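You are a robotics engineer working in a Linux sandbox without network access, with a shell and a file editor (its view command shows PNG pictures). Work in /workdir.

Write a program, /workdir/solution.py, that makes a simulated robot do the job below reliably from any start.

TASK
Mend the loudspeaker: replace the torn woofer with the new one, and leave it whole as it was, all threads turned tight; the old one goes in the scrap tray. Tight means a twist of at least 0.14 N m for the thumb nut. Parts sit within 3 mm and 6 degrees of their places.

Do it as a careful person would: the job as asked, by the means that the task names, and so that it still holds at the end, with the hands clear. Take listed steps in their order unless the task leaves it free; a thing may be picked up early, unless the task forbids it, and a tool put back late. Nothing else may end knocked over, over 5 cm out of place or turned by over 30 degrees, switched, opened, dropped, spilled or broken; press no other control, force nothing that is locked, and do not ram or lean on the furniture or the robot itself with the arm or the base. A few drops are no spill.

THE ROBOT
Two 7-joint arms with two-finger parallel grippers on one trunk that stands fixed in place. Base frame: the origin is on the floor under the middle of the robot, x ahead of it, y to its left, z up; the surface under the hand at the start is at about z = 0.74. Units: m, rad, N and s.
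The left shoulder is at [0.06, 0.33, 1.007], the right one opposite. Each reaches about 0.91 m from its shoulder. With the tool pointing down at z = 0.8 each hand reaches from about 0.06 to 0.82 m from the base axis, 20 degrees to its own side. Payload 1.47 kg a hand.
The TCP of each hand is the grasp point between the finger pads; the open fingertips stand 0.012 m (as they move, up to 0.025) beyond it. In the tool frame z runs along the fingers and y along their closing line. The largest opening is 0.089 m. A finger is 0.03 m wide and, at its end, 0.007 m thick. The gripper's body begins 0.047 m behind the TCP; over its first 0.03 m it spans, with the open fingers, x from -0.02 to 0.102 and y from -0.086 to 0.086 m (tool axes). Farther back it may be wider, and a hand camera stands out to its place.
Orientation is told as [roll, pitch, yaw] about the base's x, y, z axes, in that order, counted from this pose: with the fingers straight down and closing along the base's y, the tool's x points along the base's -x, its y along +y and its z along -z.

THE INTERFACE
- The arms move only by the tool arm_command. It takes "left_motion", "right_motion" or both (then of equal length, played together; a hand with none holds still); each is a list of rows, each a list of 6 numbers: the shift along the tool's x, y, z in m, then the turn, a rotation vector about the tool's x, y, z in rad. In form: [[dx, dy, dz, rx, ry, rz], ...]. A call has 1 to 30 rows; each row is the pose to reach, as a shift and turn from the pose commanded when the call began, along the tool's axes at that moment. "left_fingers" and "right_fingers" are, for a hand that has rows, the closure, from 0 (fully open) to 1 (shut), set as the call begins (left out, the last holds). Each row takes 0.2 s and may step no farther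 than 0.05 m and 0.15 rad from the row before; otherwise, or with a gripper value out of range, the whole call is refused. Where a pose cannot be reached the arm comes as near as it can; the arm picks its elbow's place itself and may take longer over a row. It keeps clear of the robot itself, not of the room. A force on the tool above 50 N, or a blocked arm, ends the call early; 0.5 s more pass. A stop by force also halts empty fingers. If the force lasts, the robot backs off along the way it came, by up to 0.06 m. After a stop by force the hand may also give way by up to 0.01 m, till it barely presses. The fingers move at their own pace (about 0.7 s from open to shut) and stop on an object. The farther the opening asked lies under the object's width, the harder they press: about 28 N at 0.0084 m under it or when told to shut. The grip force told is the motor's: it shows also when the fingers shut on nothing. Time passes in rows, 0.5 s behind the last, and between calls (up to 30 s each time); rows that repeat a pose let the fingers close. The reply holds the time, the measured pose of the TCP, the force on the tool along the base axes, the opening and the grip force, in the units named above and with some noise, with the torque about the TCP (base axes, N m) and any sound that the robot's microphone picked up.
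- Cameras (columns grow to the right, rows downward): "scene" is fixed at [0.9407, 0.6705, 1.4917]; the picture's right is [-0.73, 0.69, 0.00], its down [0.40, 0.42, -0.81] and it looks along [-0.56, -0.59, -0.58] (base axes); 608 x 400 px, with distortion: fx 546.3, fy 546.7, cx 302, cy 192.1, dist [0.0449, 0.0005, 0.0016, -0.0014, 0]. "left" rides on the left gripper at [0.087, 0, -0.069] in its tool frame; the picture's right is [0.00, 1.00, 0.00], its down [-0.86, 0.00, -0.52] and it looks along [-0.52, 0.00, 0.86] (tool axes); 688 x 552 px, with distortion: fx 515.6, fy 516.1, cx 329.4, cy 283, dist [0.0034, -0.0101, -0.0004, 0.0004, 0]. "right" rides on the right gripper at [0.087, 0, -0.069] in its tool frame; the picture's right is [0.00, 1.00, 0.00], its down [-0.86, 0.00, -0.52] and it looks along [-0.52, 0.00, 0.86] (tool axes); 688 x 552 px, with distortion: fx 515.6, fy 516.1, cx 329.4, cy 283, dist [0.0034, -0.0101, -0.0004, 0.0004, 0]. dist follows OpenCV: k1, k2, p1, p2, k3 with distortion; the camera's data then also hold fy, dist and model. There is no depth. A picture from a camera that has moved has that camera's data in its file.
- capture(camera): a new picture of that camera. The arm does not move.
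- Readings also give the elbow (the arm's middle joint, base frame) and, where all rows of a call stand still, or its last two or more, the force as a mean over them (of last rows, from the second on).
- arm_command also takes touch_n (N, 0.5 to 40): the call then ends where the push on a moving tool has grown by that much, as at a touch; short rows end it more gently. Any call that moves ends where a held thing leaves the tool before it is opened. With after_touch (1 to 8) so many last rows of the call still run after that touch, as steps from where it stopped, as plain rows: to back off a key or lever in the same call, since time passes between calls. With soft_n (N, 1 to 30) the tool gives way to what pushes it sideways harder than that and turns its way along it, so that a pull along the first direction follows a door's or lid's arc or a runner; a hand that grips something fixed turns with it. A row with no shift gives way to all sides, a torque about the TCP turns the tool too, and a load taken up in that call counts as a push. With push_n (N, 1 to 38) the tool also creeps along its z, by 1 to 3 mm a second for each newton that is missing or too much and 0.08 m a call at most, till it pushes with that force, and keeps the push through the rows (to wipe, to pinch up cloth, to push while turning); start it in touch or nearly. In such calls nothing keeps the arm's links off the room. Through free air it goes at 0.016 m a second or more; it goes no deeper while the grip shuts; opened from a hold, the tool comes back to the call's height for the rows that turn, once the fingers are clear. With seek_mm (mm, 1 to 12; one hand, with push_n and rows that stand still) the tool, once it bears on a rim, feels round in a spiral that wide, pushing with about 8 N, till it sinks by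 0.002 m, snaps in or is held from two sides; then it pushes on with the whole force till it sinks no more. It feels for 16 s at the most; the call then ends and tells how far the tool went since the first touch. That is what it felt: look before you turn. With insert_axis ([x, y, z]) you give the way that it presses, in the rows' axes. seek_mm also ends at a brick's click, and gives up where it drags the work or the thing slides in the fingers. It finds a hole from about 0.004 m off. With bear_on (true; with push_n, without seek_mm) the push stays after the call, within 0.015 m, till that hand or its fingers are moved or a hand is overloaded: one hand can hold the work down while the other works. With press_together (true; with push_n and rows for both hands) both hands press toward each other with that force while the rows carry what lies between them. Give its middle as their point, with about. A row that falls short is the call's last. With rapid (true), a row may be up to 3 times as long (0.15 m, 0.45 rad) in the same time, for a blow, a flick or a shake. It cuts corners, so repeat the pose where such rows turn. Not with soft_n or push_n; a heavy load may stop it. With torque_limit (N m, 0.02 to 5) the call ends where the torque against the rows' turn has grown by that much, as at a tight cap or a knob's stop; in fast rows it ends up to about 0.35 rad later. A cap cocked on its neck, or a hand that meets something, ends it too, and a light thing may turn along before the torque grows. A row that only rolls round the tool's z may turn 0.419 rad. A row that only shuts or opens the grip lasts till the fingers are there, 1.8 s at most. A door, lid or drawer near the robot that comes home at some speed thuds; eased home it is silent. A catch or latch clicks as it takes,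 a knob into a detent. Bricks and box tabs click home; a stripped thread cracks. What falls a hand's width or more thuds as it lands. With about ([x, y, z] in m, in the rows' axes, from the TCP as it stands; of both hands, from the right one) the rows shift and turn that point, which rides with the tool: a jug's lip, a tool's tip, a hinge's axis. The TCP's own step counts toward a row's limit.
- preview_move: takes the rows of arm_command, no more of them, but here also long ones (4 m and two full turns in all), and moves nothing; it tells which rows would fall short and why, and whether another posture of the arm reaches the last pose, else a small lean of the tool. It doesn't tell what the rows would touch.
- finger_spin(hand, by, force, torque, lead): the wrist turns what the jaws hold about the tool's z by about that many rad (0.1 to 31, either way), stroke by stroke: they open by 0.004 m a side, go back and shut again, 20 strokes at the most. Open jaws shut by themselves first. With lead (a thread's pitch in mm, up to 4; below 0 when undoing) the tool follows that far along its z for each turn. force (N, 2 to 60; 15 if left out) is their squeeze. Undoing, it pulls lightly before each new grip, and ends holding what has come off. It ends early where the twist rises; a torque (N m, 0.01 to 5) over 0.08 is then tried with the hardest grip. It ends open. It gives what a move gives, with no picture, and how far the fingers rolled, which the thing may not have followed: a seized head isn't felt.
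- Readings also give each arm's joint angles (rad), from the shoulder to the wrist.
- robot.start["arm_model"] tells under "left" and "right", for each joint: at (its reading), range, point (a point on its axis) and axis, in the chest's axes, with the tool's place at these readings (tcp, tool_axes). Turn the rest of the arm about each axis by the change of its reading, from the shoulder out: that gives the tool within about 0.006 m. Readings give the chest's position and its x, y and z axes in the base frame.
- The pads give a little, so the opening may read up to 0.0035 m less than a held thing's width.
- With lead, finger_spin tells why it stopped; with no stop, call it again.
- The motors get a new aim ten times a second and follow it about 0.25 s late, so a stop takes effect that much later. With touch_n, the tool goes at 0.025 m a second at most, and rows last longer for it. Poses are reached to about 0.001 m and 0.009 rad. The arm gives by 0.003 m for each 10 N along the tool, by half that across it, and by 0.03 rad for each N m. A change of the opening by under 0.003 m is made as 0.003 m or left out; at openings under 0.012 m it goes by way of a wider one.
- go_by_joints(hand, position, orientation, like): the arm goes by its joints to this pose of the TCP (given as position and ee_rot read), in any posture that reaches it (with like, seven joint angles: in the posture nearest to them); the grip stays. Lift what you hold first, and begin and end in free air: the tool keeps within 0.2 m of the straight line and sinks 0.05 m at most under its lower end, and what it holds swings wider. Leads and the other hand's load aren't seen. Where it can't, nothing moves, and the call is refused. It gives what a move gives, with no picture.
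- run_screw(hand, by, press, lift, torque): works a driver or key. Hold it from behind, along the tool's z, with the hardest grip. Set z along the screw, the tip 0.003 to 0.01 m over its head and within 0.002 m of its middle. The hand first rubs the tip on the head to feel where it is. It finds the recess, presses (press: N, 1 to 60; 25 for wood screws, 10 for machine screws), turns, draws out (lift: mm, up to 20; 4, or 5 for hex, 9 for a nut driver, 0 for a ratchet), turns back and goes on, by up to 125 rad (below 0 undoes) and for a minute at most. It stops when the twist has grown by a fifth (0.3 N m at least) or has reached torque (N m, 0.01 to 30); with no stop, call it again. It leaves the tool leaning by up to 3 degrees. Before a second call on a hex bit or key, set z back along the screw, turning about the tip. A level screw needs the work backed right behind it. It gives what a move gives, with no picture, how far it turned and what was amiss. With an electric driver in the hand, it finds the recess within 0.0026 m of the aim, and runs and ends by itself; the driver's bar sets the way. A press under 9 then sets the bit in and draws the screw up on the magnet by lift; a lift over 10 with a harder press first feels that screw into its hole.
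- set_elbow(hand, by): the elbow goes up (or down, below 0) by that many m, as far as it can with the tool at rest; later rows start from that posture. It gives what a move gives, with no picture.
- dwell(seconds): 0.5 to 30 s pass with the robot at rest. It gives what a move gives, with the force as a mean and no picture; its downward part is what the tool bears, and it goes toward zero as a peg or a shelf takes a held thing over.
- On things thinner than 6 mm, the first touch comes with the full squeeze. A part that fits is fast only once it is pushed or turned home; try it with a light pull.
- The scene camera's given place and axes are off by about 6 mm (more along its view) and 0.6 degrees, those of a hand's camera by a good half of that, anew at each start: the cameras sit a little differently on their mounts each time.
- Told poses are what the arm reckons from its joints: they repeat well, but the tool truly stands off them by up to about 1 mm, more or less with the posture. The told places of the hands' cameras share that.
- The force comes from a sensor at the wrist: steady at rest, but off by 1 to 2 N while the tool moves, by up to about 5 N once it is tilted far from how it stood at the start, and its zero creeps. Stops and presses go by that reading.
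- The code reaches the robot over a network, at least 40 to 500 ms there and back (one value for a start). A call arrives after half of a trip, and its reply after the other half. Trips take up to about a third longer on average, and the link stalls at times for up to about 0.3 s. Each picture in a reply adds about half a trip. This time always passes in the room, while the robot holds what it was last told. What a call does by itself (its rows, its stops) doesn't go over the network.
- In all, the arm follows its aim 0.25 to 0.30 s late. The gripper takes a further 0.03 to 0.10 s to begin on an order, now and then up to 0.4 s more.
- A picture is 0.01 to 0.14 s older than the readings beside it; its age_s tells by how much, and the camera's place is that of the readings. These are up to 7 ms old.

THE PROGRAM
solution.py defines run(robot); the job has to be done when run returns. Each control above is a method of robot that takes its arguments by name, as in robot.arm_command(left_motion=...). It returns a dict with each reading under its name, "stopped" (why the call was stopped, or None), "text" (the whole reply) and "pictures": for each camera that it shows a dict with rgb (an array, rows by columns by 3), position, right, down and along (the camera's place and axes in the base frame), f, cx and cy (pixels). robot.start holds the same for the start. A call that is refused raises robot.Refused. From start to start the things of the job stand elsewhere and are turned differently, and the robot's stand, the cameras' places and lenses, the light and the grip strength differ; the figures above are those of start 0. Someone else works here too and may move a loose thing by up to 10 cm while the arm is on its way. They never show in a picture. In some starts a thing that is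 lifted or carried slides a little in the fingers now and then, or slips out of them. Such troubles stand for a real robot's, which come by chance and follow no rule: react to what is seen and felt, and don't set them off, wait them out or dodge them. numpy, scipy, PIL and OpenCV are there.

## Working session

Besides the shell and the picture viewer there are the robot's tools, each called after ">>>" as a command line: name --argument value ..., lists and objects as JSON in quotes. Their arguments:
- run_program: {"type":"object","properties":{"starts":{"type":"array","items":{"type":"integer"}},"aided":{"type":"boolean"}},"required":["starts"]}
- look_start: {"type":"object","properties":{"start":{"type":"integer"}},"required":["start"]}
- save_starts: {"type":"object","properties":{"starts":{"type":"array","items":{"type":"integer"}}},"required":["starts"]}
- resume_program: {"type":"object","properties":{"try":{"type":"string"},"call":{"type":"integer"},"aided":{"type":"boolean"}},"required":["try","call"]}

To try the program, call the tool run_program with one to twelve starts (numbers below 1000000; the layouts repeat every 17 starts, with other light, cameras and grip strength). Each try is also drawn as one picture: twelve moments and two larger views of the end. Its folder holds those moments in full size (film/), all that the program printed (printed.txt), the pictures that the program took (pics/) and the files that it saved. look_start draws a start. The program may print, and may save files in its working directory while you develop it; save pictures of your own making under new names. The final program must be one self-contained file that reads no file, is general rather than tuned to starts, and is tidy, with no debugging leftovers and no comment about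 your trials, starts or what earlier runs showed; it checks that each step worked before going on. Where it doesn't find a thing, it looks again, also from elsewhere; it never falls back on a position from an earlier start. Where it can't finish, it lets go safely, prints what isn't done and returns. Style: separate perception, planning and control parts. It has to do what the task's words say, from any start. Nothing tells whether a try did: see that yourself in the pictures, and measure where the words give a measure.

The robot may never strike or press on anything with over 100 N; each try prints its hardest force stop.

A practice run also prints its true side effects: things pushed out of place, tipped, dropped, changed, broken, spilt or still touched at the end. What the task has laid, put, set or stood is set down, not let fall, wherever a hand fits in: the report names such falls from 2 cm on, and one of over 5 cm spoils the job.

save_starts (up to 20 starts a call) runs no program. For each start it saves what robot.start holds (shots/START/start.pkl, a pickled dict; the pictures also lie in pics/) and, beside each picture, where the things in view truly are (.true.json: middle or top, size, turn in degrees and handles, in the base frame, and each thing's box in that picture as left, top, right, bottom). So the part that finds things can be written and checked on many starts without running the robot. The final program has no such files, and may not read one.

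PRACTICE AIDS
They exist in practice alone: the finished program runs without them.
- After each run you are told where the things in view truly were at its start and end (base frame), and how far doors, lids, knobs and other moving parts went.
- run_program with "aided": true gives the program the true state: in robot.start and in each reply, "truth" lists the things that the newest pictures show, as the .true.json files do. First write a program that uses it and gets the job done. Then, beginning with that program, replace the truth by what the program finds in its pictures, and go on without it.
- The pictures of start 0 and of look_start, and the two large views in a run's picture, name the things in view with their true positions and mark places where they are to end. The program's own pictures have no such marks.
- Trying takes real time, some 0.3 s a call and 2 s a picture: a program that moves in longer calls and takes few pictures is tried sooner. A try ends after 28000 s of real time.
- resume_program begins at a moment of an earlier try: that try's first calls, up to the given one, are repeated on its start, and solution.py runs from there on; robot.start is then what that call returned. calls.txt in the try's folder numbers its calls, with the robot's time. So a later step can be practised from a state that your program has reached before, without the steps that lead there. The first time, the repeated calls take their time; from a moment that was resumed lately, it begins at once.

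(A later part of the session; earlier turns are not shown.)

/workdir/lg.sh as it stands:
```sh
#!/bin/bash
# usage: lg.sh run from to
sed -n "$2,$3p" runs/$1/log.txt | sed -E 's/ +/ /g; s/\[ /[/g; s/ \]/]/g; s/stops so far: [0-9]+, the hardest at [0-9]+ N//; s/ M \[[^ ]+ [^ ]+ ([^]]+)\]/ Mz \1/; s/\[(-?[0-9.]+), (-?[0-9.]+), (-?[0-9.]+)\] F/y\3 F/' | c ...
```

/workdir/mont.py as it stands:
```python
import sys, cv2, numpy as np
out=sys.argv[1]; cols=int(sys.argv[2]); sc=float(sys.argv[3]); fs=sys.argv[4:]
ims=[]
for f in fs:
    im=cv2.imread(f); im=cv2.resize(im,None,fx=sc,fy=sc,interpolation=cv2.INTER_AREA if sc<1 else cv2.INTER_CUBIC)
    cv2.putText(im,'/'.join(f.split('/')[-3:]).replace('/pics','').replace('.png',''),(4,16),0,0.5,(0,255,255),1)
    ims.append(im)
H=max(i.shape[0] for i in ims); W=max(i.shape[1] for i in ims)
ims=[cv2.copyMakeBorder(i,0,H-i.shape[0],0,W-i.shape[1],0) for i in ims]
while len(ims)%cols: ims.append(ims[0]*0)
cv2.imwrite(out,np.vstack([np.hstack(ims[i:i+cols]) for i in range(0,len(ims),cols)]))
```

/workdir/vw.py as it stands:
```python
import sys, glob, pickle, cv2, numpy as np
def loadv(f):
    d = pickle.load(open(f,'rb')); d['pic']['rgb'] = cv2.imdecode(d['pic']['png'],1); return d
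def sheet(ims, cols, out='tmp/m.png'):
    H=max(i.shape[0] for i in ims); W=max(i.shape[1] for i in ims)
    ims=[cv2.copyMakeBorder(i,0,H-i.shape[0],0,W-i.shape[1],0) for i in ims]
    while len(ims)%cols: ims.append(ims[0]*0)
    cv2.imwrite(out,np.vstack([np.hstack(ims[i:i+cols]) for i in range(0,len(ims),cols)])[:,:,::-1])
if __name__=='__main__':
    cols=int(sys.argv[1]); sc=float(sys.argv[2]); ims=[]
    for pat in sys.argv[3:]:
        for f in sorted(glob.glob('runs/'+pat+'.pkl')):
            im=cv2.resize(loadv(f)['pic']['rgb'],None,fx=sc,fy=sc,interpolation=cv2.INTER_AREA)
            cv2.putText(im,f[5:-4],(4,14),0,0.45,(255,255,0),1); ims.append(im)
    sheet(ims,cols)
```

```bash
cd /workdir && cat ex1.py && cat ex2.py
```

```text
def run(robot):
    try: job(robot)
    except Exception: log(traceback.format_exc()); print('EXC')
def job(robot):
    L = Arm(robot,'left'); Rr = Arm(robot,'right')
    Rr.move([0.25,-0.45,1.1], rpy(0,0,0))
    L.joints([0.42,0.33,1.2], np.pi); L.snap('survey'); L.snap('scene','scene')
    L.go([0.42,0.33,1.2], 0.5); L.snap('survey')
    L.go([0.4,0.0,1.2], 0); L.snap('survey')
    def studs():
        t = T['speaker cabinet'][0]; a = np.radians(t['yaw'])
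        c = np.array(t['centre'])*[1,1,0] - 0.042*U(a)
        return c, a, [c+0.062*U(a+k*2*np.pi/3) for k in range(3)]
    def views(name, c, z, ws=(-2.1,0,2.1)):
        for w in ws:
            L.go([c[0],c[1],z], home_yaw(c)+w, 0.089); L.snap(name)
    c, a, S = studs(); log(c, a, S); tr('thumb nut')
    L.joints(c+1.05*Z, home_yaw(c)); L.snap('far')
    views('cal', c, 0.98, (-2.4,-0.8,0.8,2.4))
    L.go(c+0.94*Z, L.yaw, 0.0); L.grip(0); L.move(c+0.933*Z)
    L.move(c+0.92*Z, step=0.001, touch_n=2); L.call('dwell', seconds=0.5)
    L.move(c+0.96*Z, rpy(0,0,L.yaw))
    park = lambda k: studs()[0] + [0.085,0.085,0.135][k]*U(studs()[1]) + [0.0,0.052,-0.052][(k+1)%3 if k<2 else 1]*U(studs()[1]+np.pi/2)
    for k in range(3):
        n = min((np.array(t['centre']) for t in T['thumb nut']), key=lambda p: np.linalg.norm((p-studs()[2][k])[:2]))*[1,1,0]
        y0 = home_yaw(n)-2.85
        L.go(n+0.94*Z, y0, 0.028); L.settle(n+0.94*Z, y0); L.snap('abovenut')
        L.move(n+0.904*Z); f0 = L.f.copy()
        for i in range(10):
            L.grip(0.0)
            if i == 0 and k == 0:
                for j in range(4): L.roll(-0.08)
                L.roll(-5.38, -0.0019)
            else: L.roll(-5.7, -0.0019)
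            if L.f[2]-f0[2] > -1.2 and i > 2: break
            L.grip(0.028)
            rows = [[0,0,-0.012,0,0,0]]+[[0,0,-0.012,0,0,5.7*(j+1)/14] for j in range(14)]+[[0,0,0.001+(0.0009 if i<3 else 0),0,0,5.7]]
            L.cmd(rows, tag='back')
        log('strokes', i+1); L.snap('nutoff'); tr('thumb nut')
        L.move(L.cp+0.015*Z, step=0.005, touch_n=4); L.snap('nutheld'); tr('thumb nut')
        pk = park(k)
        L.go(pk+L.cp[2]*Z, L.yaw-0.5); L.snap('nutheld')
        L.move(pk+0.906*Z); L.move(pk+0.888*Z, step=0.001, touch_n=2)
        L.snap('nutdown'); tr('thumb nut'); L.grip(0.032); L.move(pk+0.94*Z, rpy(0,0,L.yaw)); L.snap('nutparked'); tr('thumb nut')
    c, a, S = studs()
    views('nonuts', c, 0.98)
    def free_spot():
        best = None
        for x in np.arange(0.36,0.72,0.02):
            for y in np.arange(-0.1,0.62,0.02):
                p = np.array([x,y,0]); t = T['speaker cabinet'][0]; d = p-np.array(t['centre'])*[1,1,0]; aa = np.radians(t['yaw'])
                dc = np.hypot(max(abs(d@U(aa))-0.125,0), max(abs(d@U(aa+np.pi/2))-0.078,0))
                do = min(np.linalg.norm((p-T[k][0]['centre'])[:2]) for k in ['new woofer','scrap tray'])-0.11
                rr = np.hypot(x-0.06,y-0.33)
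                if 0.33 < rr < 0.68:
                    sc = min(dc-0.11, do-0.075, 0.02) - 0.01*np.linalg.norm(p-c)
                    if best is None or sc > best[0]: best = (sc, p)
        log('spot', best); return best[1]
    def near_yaw(p, a, want=0):
        return min((a+np.pi+k*2*np.pi/3+np.pi for k in range(3)), key=lambda y: abs(wrap(y-home_yaw(p)-want)))
    def ear_yaw(p, a, want=0):
        return min((a+np.pi+k*2*np.pi/3 for k in range(3)), key=lambda y: abs(wrap(y-home_yaw(p)-want)))
    def pick(name, p, yaw, z):
        p = p*[1,1,0]
        L.go(p+max(z+0.05, L.cp[2])*Z, yaw, 0.034); L.move(p+(z+0.04)*Z); L.settle(p+(z+0.04)*Z, yaw); L.snap('above'+name)
        L.move(p+z*Z, step=0.01, touch_n=5); L.grip(0); L.snap('grip'+name)
        L.move(L.cp+0.02*Z, step=0.004); L.snap('lift'+name)
    def put(name, p, yaw, z):
        p = p*[1,1,0]
        L.go(p+L.cp[2]*Z, yaw); L.snap('carry'+name); L.move(p+(z+0.006)*Z); L.snap('low'+name)
        L.move(p+(z-0.006)*Z, step=0.001, touch_n=3); L.grip(0.034); L.move(p+(z+0.05)*Z, rpy(0,0,yaw)); L.snap('put'+name)
    gy = ear_yaw(c, a)
    pick('guard', c, gy, 0.9178); tr('wire guard'); L.move(c+0.96*Z)
    g = free_spot(); put('guard', g, gy, 0.9178-0.126); tr('wire guard')
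    views('guardtable', g, 0.9, (0,)); L.move(g+0.98*Z)
    views('noguard', c, 0.98)
    pick('old', c, gy, 0.889); tr('torn woofer'); L.move(c+0.985*Z, step=0.01); L.snap('heldold')
    t = np.array(T['scrap tray'][0]['centre'])*[1,1,0]
    d = t-[0.06,0.33,0]; t = t - d/np.linalg.norm(d)*max(0, np.linalg.norm(d)-0.69)
    put('old', t, home_yaw(t), 0.889-0.062); tr('torn woofer'); L.move(t+0.98*Z); L.snap('intray')
    L.go(c+0.98*Z, L.yaw)
    views('empty', c, 0.98); views('empty', c, 0.93, (0,)); L.move(c+0.98*Z)
    w = axis(T['new woofer'][0])*[1,1,0]
    L.go(w+0.98*Z, home_yaw(w)); L.snap('newfar'); views('new', w, 0.93); tr('new woofer')
    w = axis(T['new woofer'][0]); wa = np.radians(T['new woofer'][0]['yaw']); wy = ear_yaw(w, wa)
    pick('new', w, wy, 0.827); tr('new woofer'); L.move(w*[1,1,0]+0.985*Z); L.snap('heldnew')
    def fit_on(name, key, yaw, z):
        c, a, S = studs()
        L.go(c+L.cp[2]*Z, yaw); L.snap('over'+name); tr(key)
        L.move(c+(z+0.017)*Z, step=0.01, touch_n=4); L.settle(c+(z+0.017)*Z, yaw); L.snap('hover'+name); tr(key); tr('speaker cabinet')
        L.move(L.cp-0.02*Z, step=0.001, touch_n=4); L.snap('down'+name); tr(key)
        if L.p[2] > z+0.003:
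            L.cmd([[0]*6]*3, tag='seek', push_n=8, seek_mm=3); L.snap('seek'+name); tr(key)
        L.grip(0.034); L.move(L.p+0.06*Z, rpy(0,0,yaw)); L.snap('put'+name); tr(key)
    c, a, S = studs()
    fit_on('new', 'new woofer', wy+wrap(3*(a-wa))/3, 0.889)
    views('newin', c, 0.98, (-1.5,1.5))
    L.go(g+0.98*Z, gy); L.snap('guardfar')
    t = T['wire guard'][0]; ga = np.radians(t['yaw']); gy = ear_yaw(g, ga)
    pick('guard2', axis(t), gy, 0.9178-0.126); L.move(L.cp*[1,1,0]+0.965*Z)
    c, a, S = studs()
    fit_on('guard', 'wire guard', gy+wrap(3*(a-ga))/3, 0.9178)
    views('guardin', c, 0.98, (-1.5,1.5))
    for k in range(3):
        pk = park(k); L.go(pk+0.97*Z, home_yaw(pk)+2.5); L.snap('findnut')
        n = min((np.array(t['centre']) for t in T['thumb nut']), key=lambda p: np.linalg.norm((p-pk)[:2]))*[1,1,0]
        pick('nut', n, L.yaw, 0.898); L.move(n+0.935*Z)
        s = studs()[2][k]; y0 = home_yaw(s)+2.85
        L.go(s+0.935*Z, y0); L.move(s+0.916*Z); L.settle(s+0.916*Z, y0); L.snap('hovernut'); tr('thumb nut'); f0 = L.f.copy()
        L.move(L.cp-0.014*Z, step=0.001, touch_n=2); L.snap('nuton'); tr('thumb nut')
        L.move(L.cp-0.001*Z)
        L.roll(5.7, 0.0009); L.snap('nutturned'); tr('thumb nut')
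        L.move(L.cp+0.0025*Z, step=0.001)
        if L.f[2]-f0[2] > -1.5:
            log('not engaged'); L.move(L.cp+0.005*Z); L.snap('notengaged'); return
        L.move(L.cp-0.0015*Z)
        for i in range(9):
            L.grip(0.028)
            rows = [[0,0,-0.012,0,0,0]]+[[0,0,-0.012,0,0,-(L.q[6]+2.85+0.0)*0-TURN*(j+1)/14] for j in range(14)]+[[0,0,0,0,0,-TURN]]
            L.cmd(rows, tag='back'); L.grip(0)
            r = L.roll(5.7, 0.0009, step=0.41 if i<4 else 0.2, torque_limit=0.06)
            if r['stopped']: break
        L.snap('nutseated'); tr('thumb nut')
        for j in range([4,8,20][k]):
            L.roll(0.05)
            if k<2 and abs(L.m[2])>[0.2,0.3][k]: break
        L.grip(0.028); L.move(L.p*[1,1,0]+0.94*Z, rpy(0,0,L.yaw)); L.snap('nutdone'); tr('thumb nut')
    views('done', c, 0.98, (0,))
TURN = 5.7
def run(robot):
    try: job(robot)
    except Exception: log(traceback.format_exc()); print('EXC')
def job(robot):
    L = Arm(robot,'left'); Rr = Arm(robot,'right')
    mode = {0.4323:'fine',0.3403:'fast',0.3455:'spin',0.3588:'offset',0.3482:'offset2',0.3558:'drag',0.4028:'medium'}[robot.start['left_position'][0]]
    log(mode)
    Rr.move([0.25,-0.45,1.1], rpy(0,0,0))
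    L.joints([0.42,0.33,1.2], np.pi); L.snap('survey'); L.snap('scene','scene')
    def studs():
        N = np.array([t['centre'] for t in T['thumb nut']])*[1,1,0]
        return N.mean(0), N
    c, N = studs()
    def span(n, c):
        w = np.linspace(-2.85,2.85,115); a = np.arctan2(*(c-n)[1::-1])
        ok = w[np.abs(np.cos(home_yaw(n)+w-a))>0.6]
        return home_yaw(n)+ok[0], ok[-1]-ok[0]
    if mode == 'drag':
        for r in (0.68,0.69,0.70,0.71,0.72):
            p = np.array([0.06+r,0.33,0.905]); d = L.cR.T@(p-L.cp)
            log(r, robot.preview_move(left_motion=[[float(v) for v in d]+[0,0,0]])['text'])
        d = (c-[0.06,0.33,0]); d /= np.linalg.norm(d); y = home_yaw(c)+np.pi/2
        L.joints(c+0.96*Z, y); L.grip(0.034); L.snap('a'); L.move(c+0.9178*Z, step=0.01); L.grip(0)
        for i in range(4): L.move(L.cp-0.01*d, step=0.003); 
        L.snap('b'); tr('speaker cabinet')
        L.move(L.cp+0.003*d); L.grip(0.034); L.move(L.cp+0.05*Z); L.snap('c'); tr('speaker cabinet')
        c, N = studs(); n = N[np.argmax(N[:,0])]
    else:
        n = N[np.argmin(np.abs(np.linalg.norm(N-[0.06,0.33,0],axis=1)-0.5))]
    y0, S = span(n, c); log(n, y0, S)
    L.joints(n+0.96*Z, home_yaw(n)); L.go(n+0.94*Z, y0, 0.029); L.settle(n+0.94*Z, y0); L.move(L.cp*[1,1,0]+0.9045*Z)
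    def back(a, dz):
        k = int(np.ceil(abs(a)/0.41))
        L.cmd([[0]*6]*2+[[0,0,-0.017,0,0,0]]+[[0,0,-0.017,0,0,a*(j+1)/k] for j in range(k)]+[[0,0,-0.017,0,0,a],[0,0,dz,0,0,a],[0,0,dz,0,0,a]], 0.029, tag='back')
    def stroke(a, pull):
        k = int(np.ceil(abs(a)/0.41)); dz = a/2/np.pi*0.001
        L.grip(0)
        L.cmd([[0,0,dz*(j+1)/k,0,0,a*(j+1)/k] for j in range(k)]+([[0,0,dz-pull,0,0,a]]*3 if pull else []), tag='stroke')
        return -(dz-pull)
    if mode in ('fine','fast','spin','medium','drag'):
        L.grip(0)
        if mode == 'fine':
            for j in range(10): L.roll(-0.04)
            L.roll(-2.6, -0.0004)
        else: L.roll(-3.0, -0.0004)
        L.snap('loose'); tr('thumb nut')
        if mode == 'drag':
            L.roll(3.0-S, -0.0004); back(S, 0.0008); stroke(-S, 0.0025)
        if mode == 'fine':
            L.roll(2.2, 0.0004)
            for j in range(40): L.roll(0.05)
        if mode in ('fast', 'medium'):
            L.grip(0.029); L.roll(3.0-S); L.grip(0)
            L.roll(S, 0.0005, step=0.41 if mode=='fast' else 0.19, torque_limit=0.08); L.snap('x'); tr('thumb nut')
            L.roll(0.6, step=0.03, torque_limit=0.1); L.call('dwell', seconds=0.5); L.snap('x'); tr('thumb nut')
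            L.roll(0.6, step=0.03, torque_limit=0.1); L.call('dwell', seconds=0.5)
        if mode == 'spin':
            L.grip(0.029)
            L.call('finger_spin', hand='left', by=6, lead=1.0, force=30, torque=0.2); L.snap('x'); tr('thumb nut')
            L.grip(0); L.roll(0.6, step=0.03, torque_limit=0.2); L.call('dwell', seconds=0.5)
        L.snap('end'); tr('thumb nut')
        return
    f0 = L.f.copy()
    for i in range(11):
        dz = stroke(-S, 0.0025)
        if L.f[2]-f0[2] > -1.8: break
        back(S, dz)
    L.move(L.cp+0.006*Z); L.snap('off'); tr('thumb nut')
    base = L.cp*[1,1,0]; top = L.cp[2]
    for off in ([0.001,0.002,0.003,0.004] if mode=='offset' else [-0.0015,-0.0025,-0.0035]):
        log('OFFSET', off)
        p = base + off*U(L.yaw + (0 if mode=='offset' else np.pi/2))
        L.move(p+top*Z); L.settle(p+top*Z, 0); L.move(L.cp-0.014*Z, step=0.001, touch_n=2); L.move(L.cp-0.001*Z, hold=2); L.snap('on'); tr('thumb nut')
        L.roll(3.0, 0.0005); L.snap('on'); tr('thumb nut')
        L.move(L.cp+0.0035*Z, hold=2); L.move(L.cp-0.0025*Z)
        L.roll(-3.5, -0.0008); L.move(L.cp+0.006*Z, step=0.002, touch_n=4); L.snap('off'); tr('thumb nut'); L.roll(0.5)
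```

```bash
cd /workdir && n=$(grep -n OFFSET runs/007_start3/log.txt | head -1 | cut -d: -f1); ./lg.sh 007_start3 $((n-6)) 400 190 | grep -v snap; echo ======; n=$(grep -n OFFSET runs/007_start4/log.txt | head -1 | cut -d: -f1); ./lg.sh 007_start4 $((n-3)) 400 190 | grep -v snap
```

```text
back t 87.5 p [0.4938 0.1394 0.9044] y-0.122 F [0. 0.1 0.2] Mz 0.01 w 0.0288 0.1 q7 -2.836 
grip t 88.9 p [0.4937 0.1389 0.9047] y-0.122 F [-0.03 -0.97 0.17] Mz 0.01 w 0.0216 27.6 q7 -2.836 
stroke t 93.3 p [0.4941 0.139 0.9082] y-0.71 F [-0.16 0.16 -0.28] Mz 0.01 w 0.0216 27.7 q7 2.848 
move [0.494 0.139 0.9139] t 94.6 p [0.4939 0.1391 0.9137] y-0.71 F [0. -0.1 -0.3] Mz 0.01 w 0.0216 28.0 q7 2.848 
 true thumb nut [([0.565, 0.057, 0.877], -79.0, 0), ([0.601, 0.159, 0.877], -79.0, 0), ([0.495, 0.139, 0.892], 46.0, 0)]
OFFSET 0.001
move [0.4948 0.1384 0.9139] t 96.6 p [0.4951 0.1386 0.9139] y-0.71 F [-0.2 -0.1 -0.1] Mz 0.01 w 0.0216 27.9 q7 2.848 
move [0.4948 0.1384 0.8999] t 99.8 p [0.4946 0.1384 0.9056] y-0.709 F [0. 0. 0.2] Mz 0.04 w 0.0212 27.9 q7 2.848 stopped in row 11 (left hand): the force on the tool changed by as much as wa
move [0.4946 0.1384 0.9046] t 101.5 p [0.4946 0.1384 0.9056] y-0.709 F [-0.72 0.59 2.49] Mz 0.04 w 0.0212 27.3 q7 2.848 
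 true thumb nut [([0.565, 0.057, 0.877], -79.0, 0), ([0.601, 0.159, 0.877], -79.0, 0), ([0.494, 0.139, 0.883], 40.0, 0)]
roll 3.00 t 104.9 p [0.4939 0.139 0.905] y2.578 F [-2.6 1.4 3.5] Mz 0.03 w 0.0212 27.7 q7 -0.143 
 true thumb nut [([0.565, 0.057, 0.877], -79.0, 0), ([0.601, 0.159, 0.877], -79.0, 0), ([0.494, 0.139, 0.882], -132.0, 0)]
move [0.4946 0.1384 0.9076] t 107.5 p [0.4939 0.139 0.905] y2.576 F [-0.91 0.26 -5.11] Mz 0.03 w 0.0212 27.6 q7 -0.141 
move [0.4946 0.1384 0.9051] t 108.7 p [0.4939 0.1389 0.905] y2.576 F [-5.3 1.9 -1.7] Mz 0.04 w 0.0212 27.9 q7 -0.141 
roll -3.50 t 112.7 p [0.4948 0.1383 0.9067] y-0.199 F [-1.9 2.1 0.1] Mz 0. w 0.0212 28.1 q7 2.712 
move [0.4946 0.1384 0.9119] t 114.5 p [0.4942 0.1383 0.912] y-0.204 F [-0.3 0. -0.5] Mz -0.01 w 0.0212 28.0 q7 2.712 
 true thumb nut [([0.565, 0.057, 0.877], -79.0, 0), ([0.601, 0.159, 0.877], -79.0, 0), ([0.494, 0.139, 0.889], 67.0, 0)]
roll 0.50 t 116.8 p [0.4943 0.1382 0.9118] y-0.707 F [-0.3 0.1 -0.6] Mz 0. w 0.0212 28.1 q7 2.265 
OFFSET 0.002
move [0.4955 0.1377 0.9139] t 118.2 p [0.496 0.138 0.9132] y-0.705 F [0. -0.1 -0.5] Mz 0. w 0.0212 27.8 q7 2.267 
move [0.4951 0.1375 0.9145] t 119.4 p [0.4955 0.1368 0.9145] y-0.705 F [-0.1 0.1 -0.1] Mz 0.01 w 0.0212 28.2 q7 2.269 
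move [0.4951 0.1382 0.914] t 120.6 p [0.496 0.1381 0.9144] y-0.705 F [-0.3 0. -0.3] Mz 0. w 0.0212 28.2 q7 2.267 
move [0.4948 0.1379 0.9136] t 121.8 p [0.4949 0.1382 0.9132] y-0.705 F [0. 0.1 -0.4] Mz 0.01 w 0.0212 27.7 q7 2.265 
move [0.4948 0.1379 0.8996] t 124.8 p [0.4945 0.1379 0.9054] y-0.705 F [-0.9 1.2 0.] Mz 0.01 w 0.0212 28.0 q7 2.262 stopped in row 10 (left hand): the force on the tool changed by as much as
move [0.4945 0.1379 0.9044] t 126.4 p [0.4945 0.1379 0.9054] y-0.705 F [-4.21 1.62 2.98] Mz 0.02 w 0.0207 28.3 q7 2.264 
 true thumb nut [([0.565, 0.057, 0.877], -79.0, 0), ([0.601, 0.159, 0.877], -79.0, 0), ([0.494, 0.139, 0.883], 37.0, 0)]
roll 3.00 t 129.8 p [0.4936 0.1387 0.9051] y2.576 F [-4. 2.4 3.1] Mz 0.02 w 0.0207 27.8 q7 -0.314 
 true thumb nut [([0.565, 0.057, 0.877], -79.0, 0), ([0.601, 0.159, 0.877], -79.0, 0), ([0.494, 0.139, 0.882], -136.0, 0)]
move [0.4945 0.1379 0.9074] t 132.3 p [0.4936 0.1387 0.9051] y2.576 F [-2.69 1.34 -4.7] Mz 0.03 w 0.0207 28.0 q7 -0.314 
move [0.4945 0.1379 0.9049] t 133.5 p [0.4937 0.1387 0.9051] y2.576 F [-5.1 2.2 -0.1] Mz 0.02 w 0.0207 27.5 q7 -0.314 
roll -3.50 t 136.4 p [0.4948 0.1382 0.9067] y-0.206 F [-1.9 1.2 0.2] Mz 0.01 w 0.0207 27.9 q7 2.71 
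move [0.4945 0.1379 0.9117] t 138.4 p [0.4949 0.1384 0.9125] y-0.206 F [-0.1 -0.1 -0.3] Mz 0. w 0.0207 28.4 q7 2.716 
 true thumb nut [([0.565, 0.057, 0.877], -79.0, 0), ([0.601, 0.159, 0.877], -79.0, 0), ([0.495, 0.139, 0.89], 63.0, 0)]
roll 0.50 t 140.5 p [0.495 0.1379 0.9121] y-0.705 F [-0.2 0.1 -0.3] Mz 0. w 0.0207 27.8 q7 2.271 
OFFSET 0.003
move [0.4963 0.1371 0.9139] t 141.8 p [0.4967 0.1372 0.9138] y-0.704 F [-0.2 0.2 -0.4] Mz 0.01 w 0.0207 28.3 q7 2.276 
move [0.4963 0.1371 0.8999] t 145.0 p [0.4975 0.1369 0.9066] y-0.704 F [-0.1 0.1 0.5] Mz 0.01 w 0.0207 28.2 q7 2.271 stopped in row 11 (left hand): the force on the tool changed by as much a
move [0.4975 0.1369 0.9056] t 146.6 p [0.4975 0.1369 0.9066] y-0.704 F [-0.84 0.22 2.8] Mz 0.01 w 0.0207 27.8 q7 2.271 
 true thumb nut [([0.565, 0.057, 0.877], -79.0, 0), ([0.601, 0.159, 0.877], -79.0, 0), ([0.497, 0.137, 0.884], 35.0, 0)]
roll 3.00 t 150.2 p [0.4971 0.1365 0.9065] y2.569 F [0. -1.1 3.2] Mz 0. w 0.0207 28.2 q7 -0.33 
 true thumb nut [([0.565, 0.057, 0.877], -79.0, 0), ([0.601, 0.159, 0.877], -79.0, 0), ([0.497, 0.136, 0.884], -138.0, 0)]
move [0.4975 0.1369 0.9086] t 152.5 p [0.4967 0.1366 0.9084] y2.576 F [-0.22 0.04 -0.21] Mz 0. w 0.0207 27.7 q7 -0.318 
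move [0.4975 0.1369 0.9061] t 153.8 p [0.4968 0.1366 0.9065] y2.576 F [-0.3 0. 0.5] Mz 0.01 w 0.0207 28.4 q7 -0.321 
roll -3.50 t 156.6 p [0.4968 0.1368 0.9069] y-0.21 F [0. 0.2 -0.3] Mz 0.02 w 0.0207 28.0 q7 2.719 
move [0.4975 0.1369 0.9129] t 158.4 p [0.4968 0.1373 0.9132] y-0.21 F [-0.1 -0.1 -0.4] Mz 0. w 0.0207 28.0 q7 2.723 
 true thumb nut [([0.565, 0.057, 0.877], -79.0, 0), ([0.601, 0.159, 0.877], -79.0, 0), ([0.496, 0.137, 0.89], 63.0, 0)]
roll 0.50 t 160.7 p [0.4971 0.1374 0.9128] y-0.708 F [-0.1 0. -0.2] Mz 0. w 0.0207 27.8 q7 2.279 
OFFSET 0.004
move [0.497 0.1364 0.9139] t 161.9 p [0.4965 0.1362 0.9138] y-0.705 F [-0.2 0.1 -0.3] Mz 0. w 0.0207 28.1 q7 2.286 
move [0.4975 0.1366 0.914] t 163.1 p [0.4965 0.1362 0.9137] y-0.705 F [-0.3 0.2 -0.3] Mz 0. w 0.0207 28.2 q7 2.286 
move [0.4979 0.1367 0.9142] t 164.4 p [0.4971 0.1374 0.9145] y-0.705 F [-0.2 0. -0.2] Mz 0. w 0.0207 27.8 q7 2.285 
move [0.4979 0.136 0.9137] t 165.6 p [0.4977 0.1358 0.9133] y-0.705 F [-0.1 0.2 -0.4] Mz 0.01 w 0.0207 28.1 q7 2.286 
move [0.4979 0.136 0.8997] t 168.7 p [0.4975 0.1355 0.9065] y-0.705 F [-0.1 -0.1 0.2] Mz 0. w 0.0207 28.2 q7 2.281 stopped in row 10 (left hand): the force on the tool changed by as much as 
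move [0.4975 0.1355 0.9055] t 170.3 p [0.4975 0.1355 0.9064] y-0.705 F [-0.85 0.01 2.37] Mz 0.02 w 0.0207 27.7 q7 2.281 
 true thumb nut [([0.565, 0.057, 0.877], -79.0, 0), ([0.601, 0.159, 0.877], -79.0, 0), ([0.497, 0.136, 0.884], 34.0, 0)]
roll 3.00 t 173.7 p [0.4972 0.1355 0.9063] y2.571 F [-0.5 -0.9 3.] Mz 0.02 w 0.0207 27.9 q7 -0.325 
 true thumb nut [([0.565, 0.057, 0.877], -79.0, 0), ([0.601, 0.159, 0.877], -79.0, 0), ([0.498, 0.136, 0.884], -138.0, 0)]
move [0.4975 0.1355 0.9085] t 176.0 p [0.497 0.1356 0.9082] y2.578 F [-0.02 0.18 -0.3] Mz 0.01 w 0.0207 28.1 q7 -0.311 
move [0.4975 0.1355 0.906] t 177.3 p [0.4974 0.1356 0.9066] y2.578 F [-0.2 0.2 0.5] Mz 0.02 w 0.0207 27.9 q7 -0.314 
roll -3.50 t 180.2 p [0.497 0.1358 0.9068] y-0.204 F [0. 0.2 -0.2] Mz 0.01 w 0.0207 28.1 q7 2.733 
move [0.4975 0.1355 0.9128] t 182.0 p [0.4969 0.1358 0.9131] y-0.208 F [-0.1 -0.1 -0.4] Mz 0.01 w 0.0207 27.6 q7 2.735 
 true thumb nut [([0.565, 0.057, 0.877], -79.0, 0), ([0.601, 0.159, 0.877], -79.0, 0), ([0.497, 0.136, 0.89], 63.0, 0)]
roll 0.50 t 184.1 p [0.4972 0.136 0.9131] y-0.707 F [-0.3 -0.1 -0.3] Mz 0.02 w 0.0207 28.3 q7 2.295 
======
move [0.498 0.152 0.9138] t 92.7 p [0.4978 0.1518 0.9139] y-1.075 F [0.3 -0.4 -0.2] Mz 0.01 w 0.0208 27.6 q7 2.449 
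 true thumb nut [([0.498, 0.153, 0.891], -1.0, 0), ([0.584, 0.217, 0.877], -113.0, 0), ([0.485, 0.26, 0.877], -113.0, 0)]
OFFSET -0.0015
move [0.4967 0.1513 0.9138] t 93.9 p [0.4969 0.1509 0.9136] y-1.075 F [0. -0.3 -0.3] Mz 0. w 0.0208 28.0 q7 2.45 
move [0.4967 0.1513 0.8998] t 96.7 p [0.4977 0.1515 0.906] y-1.075 F [1.8 -0.5 1.2] Mz -0.01 w 0.0208 27.9 q7 2.45 stopped in row 10 (left hand): the force on the tool changed by as much as 
move [0.4977 0.1515 0.905] t 98.1 p [0.4977 0.1515 0.906] y-1.075 F [2.19 -0.64 1.35] Mz -0.01 w 0.0208 27.8 q7 2.45 
 true thumb nut [([0.498, 0.152, 0.883], 1.0, 0), ([0.584, 0.217, 0.877], -113.0, 0), ([0.485, 0.26, 0.877], -113.0, 0)]
roll 3.00 t 100.8 p [0.4972 0.152 0.9055] y2.205 F [2.5 2. 2.2] Mz 0.02 w 0.0208 27.8 q7 -0.546 
 true thumb nut [([0.498, 0.152, 0.882], -171.0, 0), ([0.584, 0.217, 0.877], -113.0, 0), ([0.485, 0.26, 0.877], -113.0, 0)]
move [0.4977 0.1515 0.908] t 102.5 p [0.4972 0.152 0.9055] y2.203 F [5.66 0.39 -4.6] Mz 0. w 0.0208 27.7 q7 -0.548 
move [0.4977 0.1515 0.9055] t 103.4 p [0.4972 0.152 0.9055] y2.203 F [3.2 1.5 0.5] Mz -0.01 w 0.0208 28.0 q7 -0.55 
roll -3.50 t 106.0 p [0.4972 0.1516 0.9059] y-0.579 F [1.9 0. 0.] Mz 0. w 0.0208 27.5 q7 2.948 
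move [0.4977 0.1515 0.9123] t 107.5 p [0.4965 0.151 0.9124] y-0.581 F [0.1 -0.2 -0.3] Mz 0.01 w 0.0208 27.7 q7 2.946 
 true thumb nut [([0.497, 0.152, 0.889], 30.0, 0), ([0.584, 0.217, 0.877], -113.0, 0), ([0.485, 0.26, 0.877], -113.0, 0)]
roll 0.50 t 109.0 p [0.4968 0.1517 0.9128] y-1.075 F [0.3 -0.5 0.2] Mz 0.01 w 0.0208 28.0 q7 2.454 
OFFSET -0.0025
move [0.4958 0.1508 0.9138] t 110.0 p [0.4948 0.1502 0.9137] y-1.073 F [0.1 0.1 -0.7] Mz 0. w 0.0208 27.7 q7 2.459 
move [0.4966 0.1513 0.9139] t 110.9 p [0.4958 0.1511 0.9133] y-1.073 F [0.4 -0.1 -0.6] Mz 0.01 w 0.0208 28.2 q7 2.457 
move [0.4966 0.1511 0.9142] t 111.9 p [0.496 0.1511 0.9143] y-1.073 F [0.4 0. -0.4] Mz 0.01 w 0.0208 27.9 q7 2.457 
move [0.4964 0.1508 0.9138] t 112.8 p [0.4949 0.1505 0.9141] y-1.073 F [0.2 -0.4 -0.5] Mz 0.01 w 0.0208 28.0 q7 2.459 
move [0.4964 0.1508 0.8998] t 115.5 p [0.4955 0.1502 0.9069] y-1.073 F [0.1 -0.3 0.3] Mz 0. w 0.0208 27.9 q7 2.459 stopped in row 10 (left hand): the force on the tool changed by as much as 
move [0.4955 0.1502 0.9059] t 116.8 p [0.4956 0.1501 0.9069] y-1.073 F [-0.13 -0.11 2.35] Mz 0. w 0.0208 27.8 q7 2.459 
 true thumb nut [([0.496, 0.151, 0.884], 2.0, 0), ([0.584, 0.217, 0.877], -113.0, 0), ([0.485, 0.26, 0.877], -113.0, 0)]
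roll 3.00 t 119.5 p [0.4966 0.1524 0.9062] y2.199 F [4.2 2.7 1.8] Mz 0.04 w 0.0208 28.1 q7 -0.548 
 true thumb nut [([0.498, 0.152, 0.883], -167.0, 0), ([0.584, 0.217, 0.877], -113.0, 0), ([0.485, 0.26, 0.877], -113.0, 0)]
move [0.4955 0.1502 0.9089] t 121.2 p [0.4966 0.1524 0.9062] y2.199 F [7.44 1.03 -5.27] Mz 0.01 w 0.0208 27.9 q7 -0.548 
move [0.4955 0.1502 0.9064] t 122.2 p [0.4966 0.1524 0.9062] y2.199 F [5.5 1.9 -1.6] Mz -0.01 w 0.0208 28.0 q7 -0.55 
roll -3.50 t 124.7 p [0.4975 0.1509 0.9074] y-0.581 F [6.6 0.3 -0.8] Mz 0.01 w 0.0208 27.5 q7 2.951 
move [0.4955 0.1502 0.9132] t 126.3 p [0.4952 0.1509 0.9129] y-0.578 F [0.2 0. -0.2] Mz 0. w 0.0208 27.8 q7 2.953 
 true thumb nut [([0.495, 0.151, 0.889], 34.0, 4), ([0.584, 0.217, 0.877], -113.0, 0), ([0.485, 0.259, 0.877], -113.0, 0)]
roll 0.50 t 127.7 p [0.4952 0.1506 0.9137] y-1.081 F [0.4 -0.6 -0.3] Mz 0.01 w 0.0208 27.7 q7 2.452 
OFFSET -0.0035
move [0.4949 0.1503 0.9138] t 128.7 p [0.4951 0.1506 0.9136] y-1.077 F [0.3 -0.5 -0.4] Mz 0.01 w 0.0208 27.9 q7 2.456 
move [0.4949 0.1503 0.8998] t 131.1 p [0.4966 0.1505 0.9071] y-1.077 F [3.8 -0.7 -2.7] Mz 0.01 w 0.0208 28.3 q7 2.456 stopped in row 9 (left hand): the force on the tool changed by as much a
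move [0.4966 0.1505 0.9061] t 132.5 p [0.4959 0.1509 0.9082] y-1.077 F [3.68 0.2 -0.7] Mz 0.01 w 0.0208 28.0 q7 2.459 
 true thumb nut [([0.496, 0.151, 0.884], 6.0, 3), ([0.584, 0.215, 0.877], -114.0, 0), ([0.485, 0.259, 0.877], -114.0, 0)]
roll 3.00 t 135.2 p [0.4959 0.1508 0.9071] y2.207 F [5. -1. -2.3] Mz -0.01 w 0.0208 27.6 q7 -0.534 
 true thumb nut [([0.496, 0.151, 0.883], -166.0, 0), ([0.584, 0.215, 0.877], -114.0, 0), ([0.485, 0.259, 0.877], -114.0, 0)]
move [0.4966 0.1505 0.9091] t 136.8 p [0.4945 0.1503 0.9104] y2.206 F [2.23 -0.72 -2.05] Mz 0. w 0.0208 27.9 q7 -0.534 
move [0.4966 0.1505 0.9066] t 137.8 p [0.4954 0.1506 0.9087] y2.208 F [2.7 -0.4 -1.1] Mz 0. w 0.0208 27.7 q7 -0.532 
roll -3.50 t 140.3 p [0.4946 0.1511 0.9088] y-0.583 F [0.8 0.2 0.1] Mz 0. w 0.0208 28.1 q7 2.955 
move [0.4966 0.1505 0.9134] t 141.9 p [0.4946 0.1507 0.915] y-0.576 F [0. -0.6 -0.6] Mz 0.01 w 0.0208 27.7 q7 2.958 
 true thumb nut [([0.496, 0.151, 0.891], 35.0, 7), ([0.584, 0.215, 0.877], -114.0, 0), ([0.485, 0.259, 0.877], -114.0, 0)]
roll 0.50 t 143.4 p [0.4952 0.1505 0.9149] y-1.077 F [0.1 -0.3 -0.3] Mz 0.01 w 0.0208 27.7 q7 2.459 
```

```bash
cd /workdir && ./lg.sh 007_start15 1 60 200 | grep -v snap
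```

```text
drag
move [0.25 -0.45 1.1] t 4.0 p [0.2501 -0.4496 1.1006] y0.001 F [0. -0.1 0.] Mz 0. w 0.0887 0.1 q7 -2.789 ["right joints allow a turn about the tool's z of: [6.283, -1.222]"]
go_by_joints t 7.9 p [0.4199 0.3302 1.2001] y-3.138 F [-0.2 0.1 0.1] Mz 0. w 0.0887 0.0 q7 0.01 
0.68 every row is in reach
0.69 every row is in reach
0.7 every row is in reach
0.71 every row is in reach
0.72 left hand would fall short: row 1 (row 1: the arm is stretched; short by 0.018 m and 0.0 rad; no clear posture reaches the last pose from here; it does with the tool turned by [0.0, -0.262, 0.0] 
go_by_joints t 12.8 p [0.7147 0.2534 0.9597] y-1.686 F [-0.5 0.1 0.] Mz 0. w 0.0887 0.0 q7 1.557 
grip t 14.2 p [0.7144 0.2536 0.9596] y-1.688 F [-0.14 0.03 -0.05] Mz 0. w 0.034 0.2 q7 1.555 
move [0.7143 0.2537 0.9178] t 16.4 p [0.7144 0.2539 0.9179] y-1.688 F [-0.2 0.1 0.2] Mz 0.01 w 0.034 0.1 q7 1.552 
grip t 17.6 p [0.7145 0.2539 0.9179] y-1.686 F [1.1 -0.01 0.01] Mz 0.03 w 0.0227 27.6 q7 1.553 
move [0.7044 0.2548 0.9178] t 19.2 p [0.7089 0.2577 0.918] y-1.677 F [13.9 1.6 0.1] Mz 0.14 w 0.0227 27.2 q7 1.557 
move [0.6945 0.256 0.9178] t 20.8 p [0.699 0.2599 0.918] y-1.677 F [14.3 2.8 0.1] Mz 0.18 w 0.0227 27.8 q7 1.559 
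move [0.6845 0.2571 0.9178] t 22.4 p [0.6894 0.261 0.9182] y-1.678 F [13.9 3.3 0.2] Mz 0.16 w 0.0227 27.8 q7 1.557 
move [0.6746 0.2583 0.9178] t 24.1 p [0.6794 0.2636 0.9184] y-1.675 F [13.7 5.2 -0.1] Mz 0.08 w 0.0227 27.8 q7 1.557 
 true speaker cabinet [([0.654, 0.231, 0.808], -129.0, 0)]
move [0.6776 0.258 0.9178] t 25.5 p [0.6795 0.2636 0.9184] y-1.677 F [3.6 6. 0.] Mz 0.07 w 0.0227 27.9 q7 1.555 
grip t 27.1 p [0.6795 0.2637 0.9184] y-1.679 F [0.16 0.22 -0.02] Mz 0. w 0.034 0.0 q7 1.555 
move [0.6776 0.258 0.9678] t 28.3 p [0.6772 0.2577 0.9672] y-1.688 F [0.7 0.4 -0.1] Mz -0.01 w 0.034 0.1 q7 1.552 
 true speaker cabinet [([0.654, 0.231, 0.807], -129.0, 0)]
[0.742 0.254 0.] 0.18061357854867177 5.7
go_by_joints t 31.5 p [0.7422 0.2542 0.9599] y3.032 F [0. 0.1 0.] Mz 0. w 0.034 0.2 q7 0.014 
roll 2.55 t 33.8 p [0.7422 0.2539 0.9603] y0.476 F [0. -0.1 -0.4] Mz 0. w 0.0345 0.0 q7 -2.45 
move [0.742 0.254 0.94] t 35.3 p [0.742 0.2538 0.9404] y0.176 F [0. 0.1 -0.2] Mz 0. w 0.0293 0.1 q7 -2.733 
move [0.742 0.254 0.9045] t 36.3 p [0.7427 0.2539 0.9072] y0.178 F [-0.2 -0.3 0.9] Mz -0.01 w 0.0293 0.0 q7 -2.714 
grip t 37.9 p [0.7415 0.2536 0.9049] y0.178 F [0.05 -0.31 0.28] Mz 0.02 w 0.0208 28.1 q7 -2.712 
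roll -3.00 t 40.3 p [0.7426 0.2543 0.9054] y-3.098 F [3.9 -1. -0.1] Mz -0.03 w 0.0208 27.9 q7 0.138 
 true thumb nut [([0.641, 0.215, 0.877], -129.0, 0), ([0.742, 0.254, 0.877], 43.0, 0), ([0.657, 0.322, 0.877], -129.0, 0)]
roll -2.70 t 43.0 p [0.7418 0.2547 0.9057] y-0.398 F [0. 2.4 -0.3] Mz 0.02 w 0.0208 27.9 q7 2.709 
back t 48.0 p [0.7418 0.2541 0.904] y0.18 F [-0.1 0.2 0.1] Mz 0. w 0.0295 0.0 q7 -2.724 
grip t 49.2 p [0.7416 0.2537 0.9045] y0.18 F [0.05 -0.28 0.2] Mz -0.02 w 0.0213 28.2 q7 -2.724 
stroke t 53.4 p [0.7418 0.2549 0.9056] y-0.4 F [0.78 2.53 -3.24] Mz 0.02 w 0.0213 27.8 q7 2.697 
 true thumb nut [([0.641, 0.215, 0.877], -129.0, 0), ([0.742, 0.254, 0.879], 165.0, 0), ([0.657, 0.322, 0.877], -129.0, 0)]
```

```bash
cd /workdir && ls runs/006_start0 | tr '\n' ' ' && python3 vw.py 3 0.8 '006_start0/v00[1-9]*' && cp tmp/m.png tmp/m1.png
```

```text
calls.txt film film.png log.txt pics printed.txt solution.py v001_survey.pkl v002_scene.pkl v003_survey.pkl v004_survey.pkl v005_far.pkl v006_cal.pkl v007_cal.pkl v008_cal.pkl v009_cal.pkl v010_abovenut.pkl v011_nutoff.pkl v012_nutheld.pkl v013_nutheld.pkl v014_nutdown.pkl v015_nutparked.pkl v016_abovenut.pkl v017_nutoff.pkl v018_nutheld.pkl v019_nutheld.pkl v020_nutdown.pkl v021_nutparked.pkl v022_abovenut.pkl v023_nutoff.pkl v024_nutheld.pkl v025_nutheld.pkl v026_nutdown.pkl v027_nutparked.pkl v028_nonuts.pkl v029_nonuts.pkl v030_nonuts.pkl v031_aboveguard.pkl v032_gripguard.pkl v033_liftguard.pkl v034_carryguard.pkl v035_lowguard.pkl v036_putguard.pkl v037_guardtable.pkl v038_noguard.pkl v039_noguard.pkl v040_noguard.pkl v041_aboveold.pkl v042_gripold.pkl v043_liftold.pkl v044_heldold.pkl v045_carryold.pkl v046_lowold.pkl v047_putold.pkl v048_intray.pkl v049_empty.pkl v050_empty.pkl v051_empty.pkl v052_empty.pkl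 v053_newfar.pkl v054_new.pkl v055_new.pkl v056_new.pkl v057_abovenew.pkl v058_gripnew.pkl v059_liftnew.pkl v060_heldnew.pkl v061_overnew.pkl v062_hovernew.pkl v063_downnew.pkl v064_seeknew.pkl v065_putnew.pkl v066_newin.pkl v067_newin.pkl v068_guardfar.pkl v069_aboveguard2.pkl v070_gripguard2.pkl v071_liftguard2.pkl v072_overguard.pkl v073_hoverguard.pkl v074_downguard.pkl v075_seekguard.pkl v076_putguard.pkl v077_guardin.pkl v078_guardin.pkl v079_findnut.pkl v080_abovenut.pkl v081_gripnut.pkl v082_liftnut.pkl v083_hovernut.pkl v084_nuton.pkl v085_nutturned.pkl v086_notengaged.pkl 
```

View /workdir/tmp/m1.png

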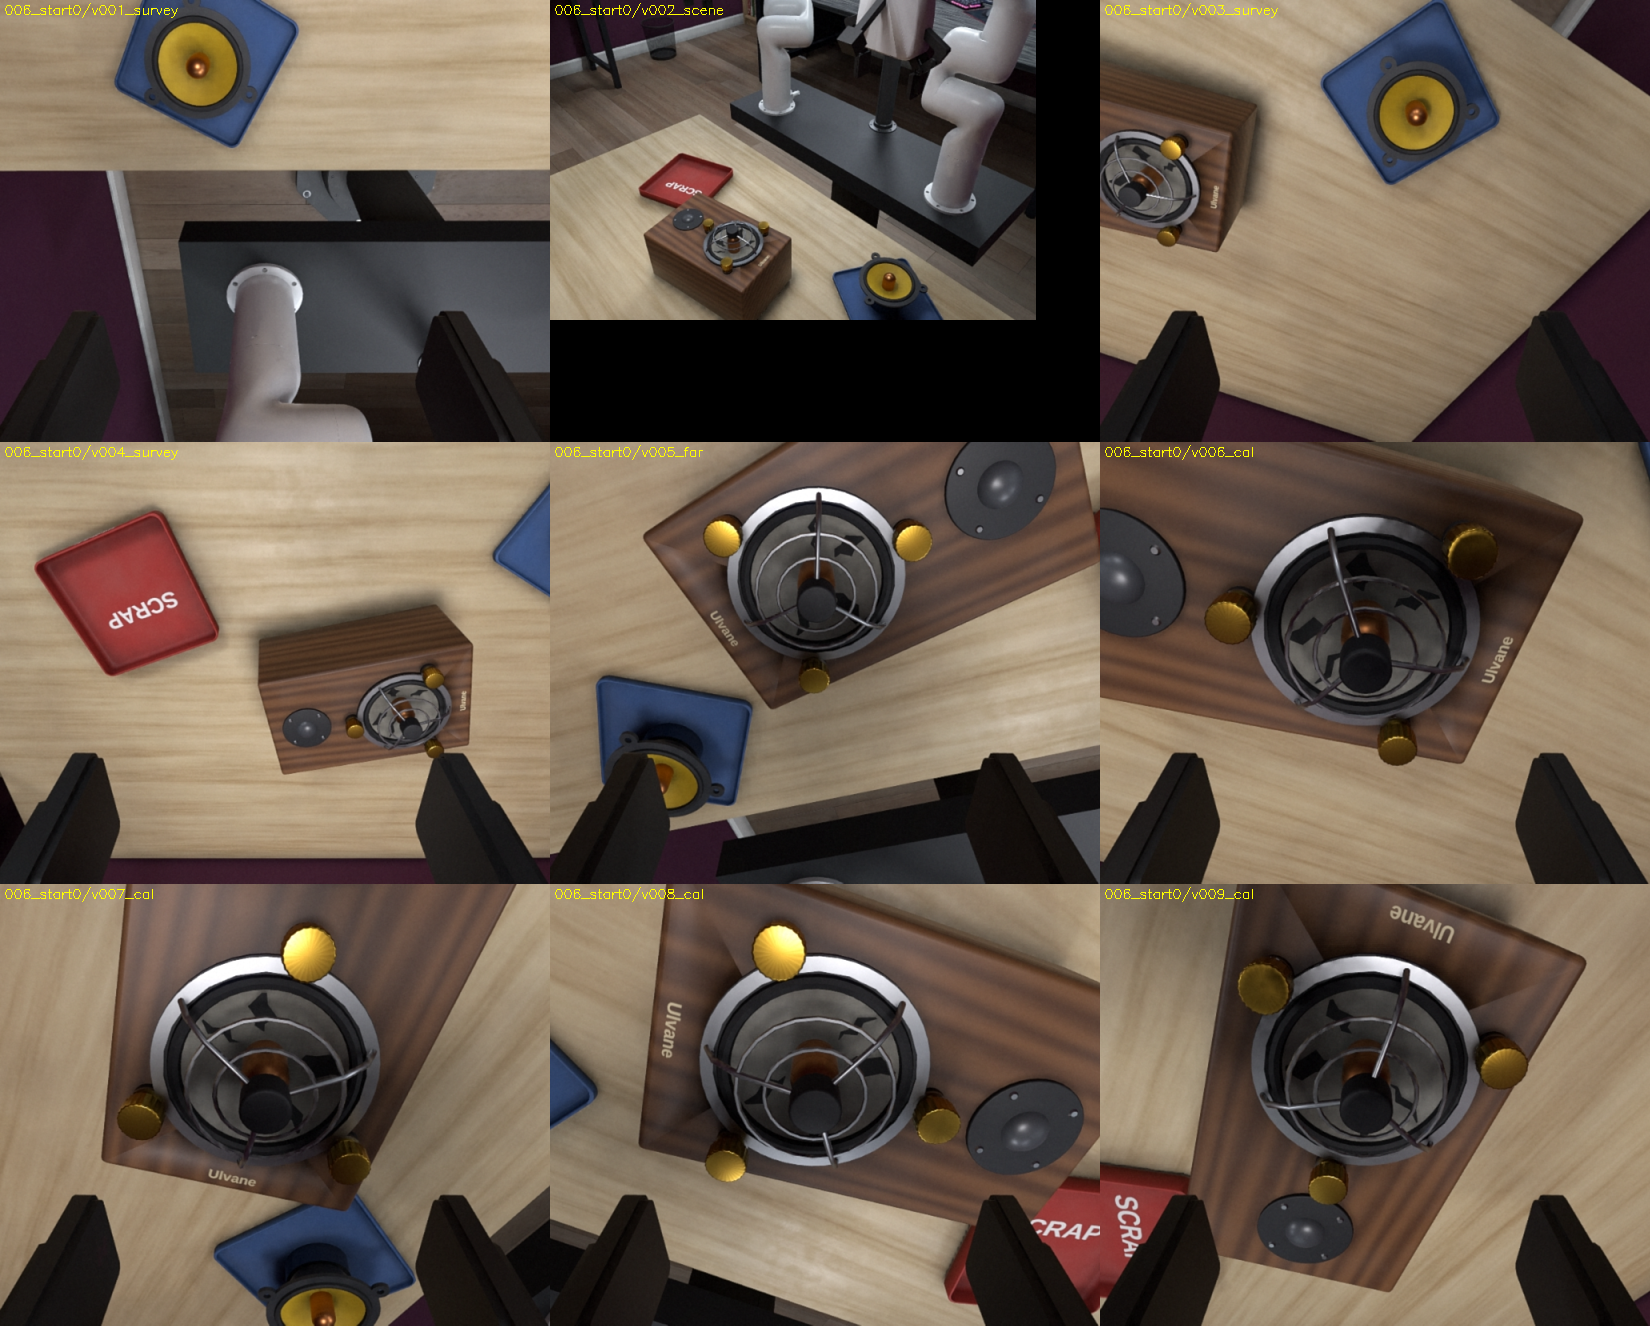

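```bash
cd /workdir && python3 vw.py 4 0.6 '006_start*/v005*' '006_start*/v007*' && cp tmp/m.png tmp/m1.png; python3 mont.py tmp/m2.png 4 0.7 $(for i in 0 1 2 3 4 5 6 7 8 9 10 11 12 13 14 15 16; do ls shots/$i/pics/*scene.png; done)
```

```text
(no output)
```

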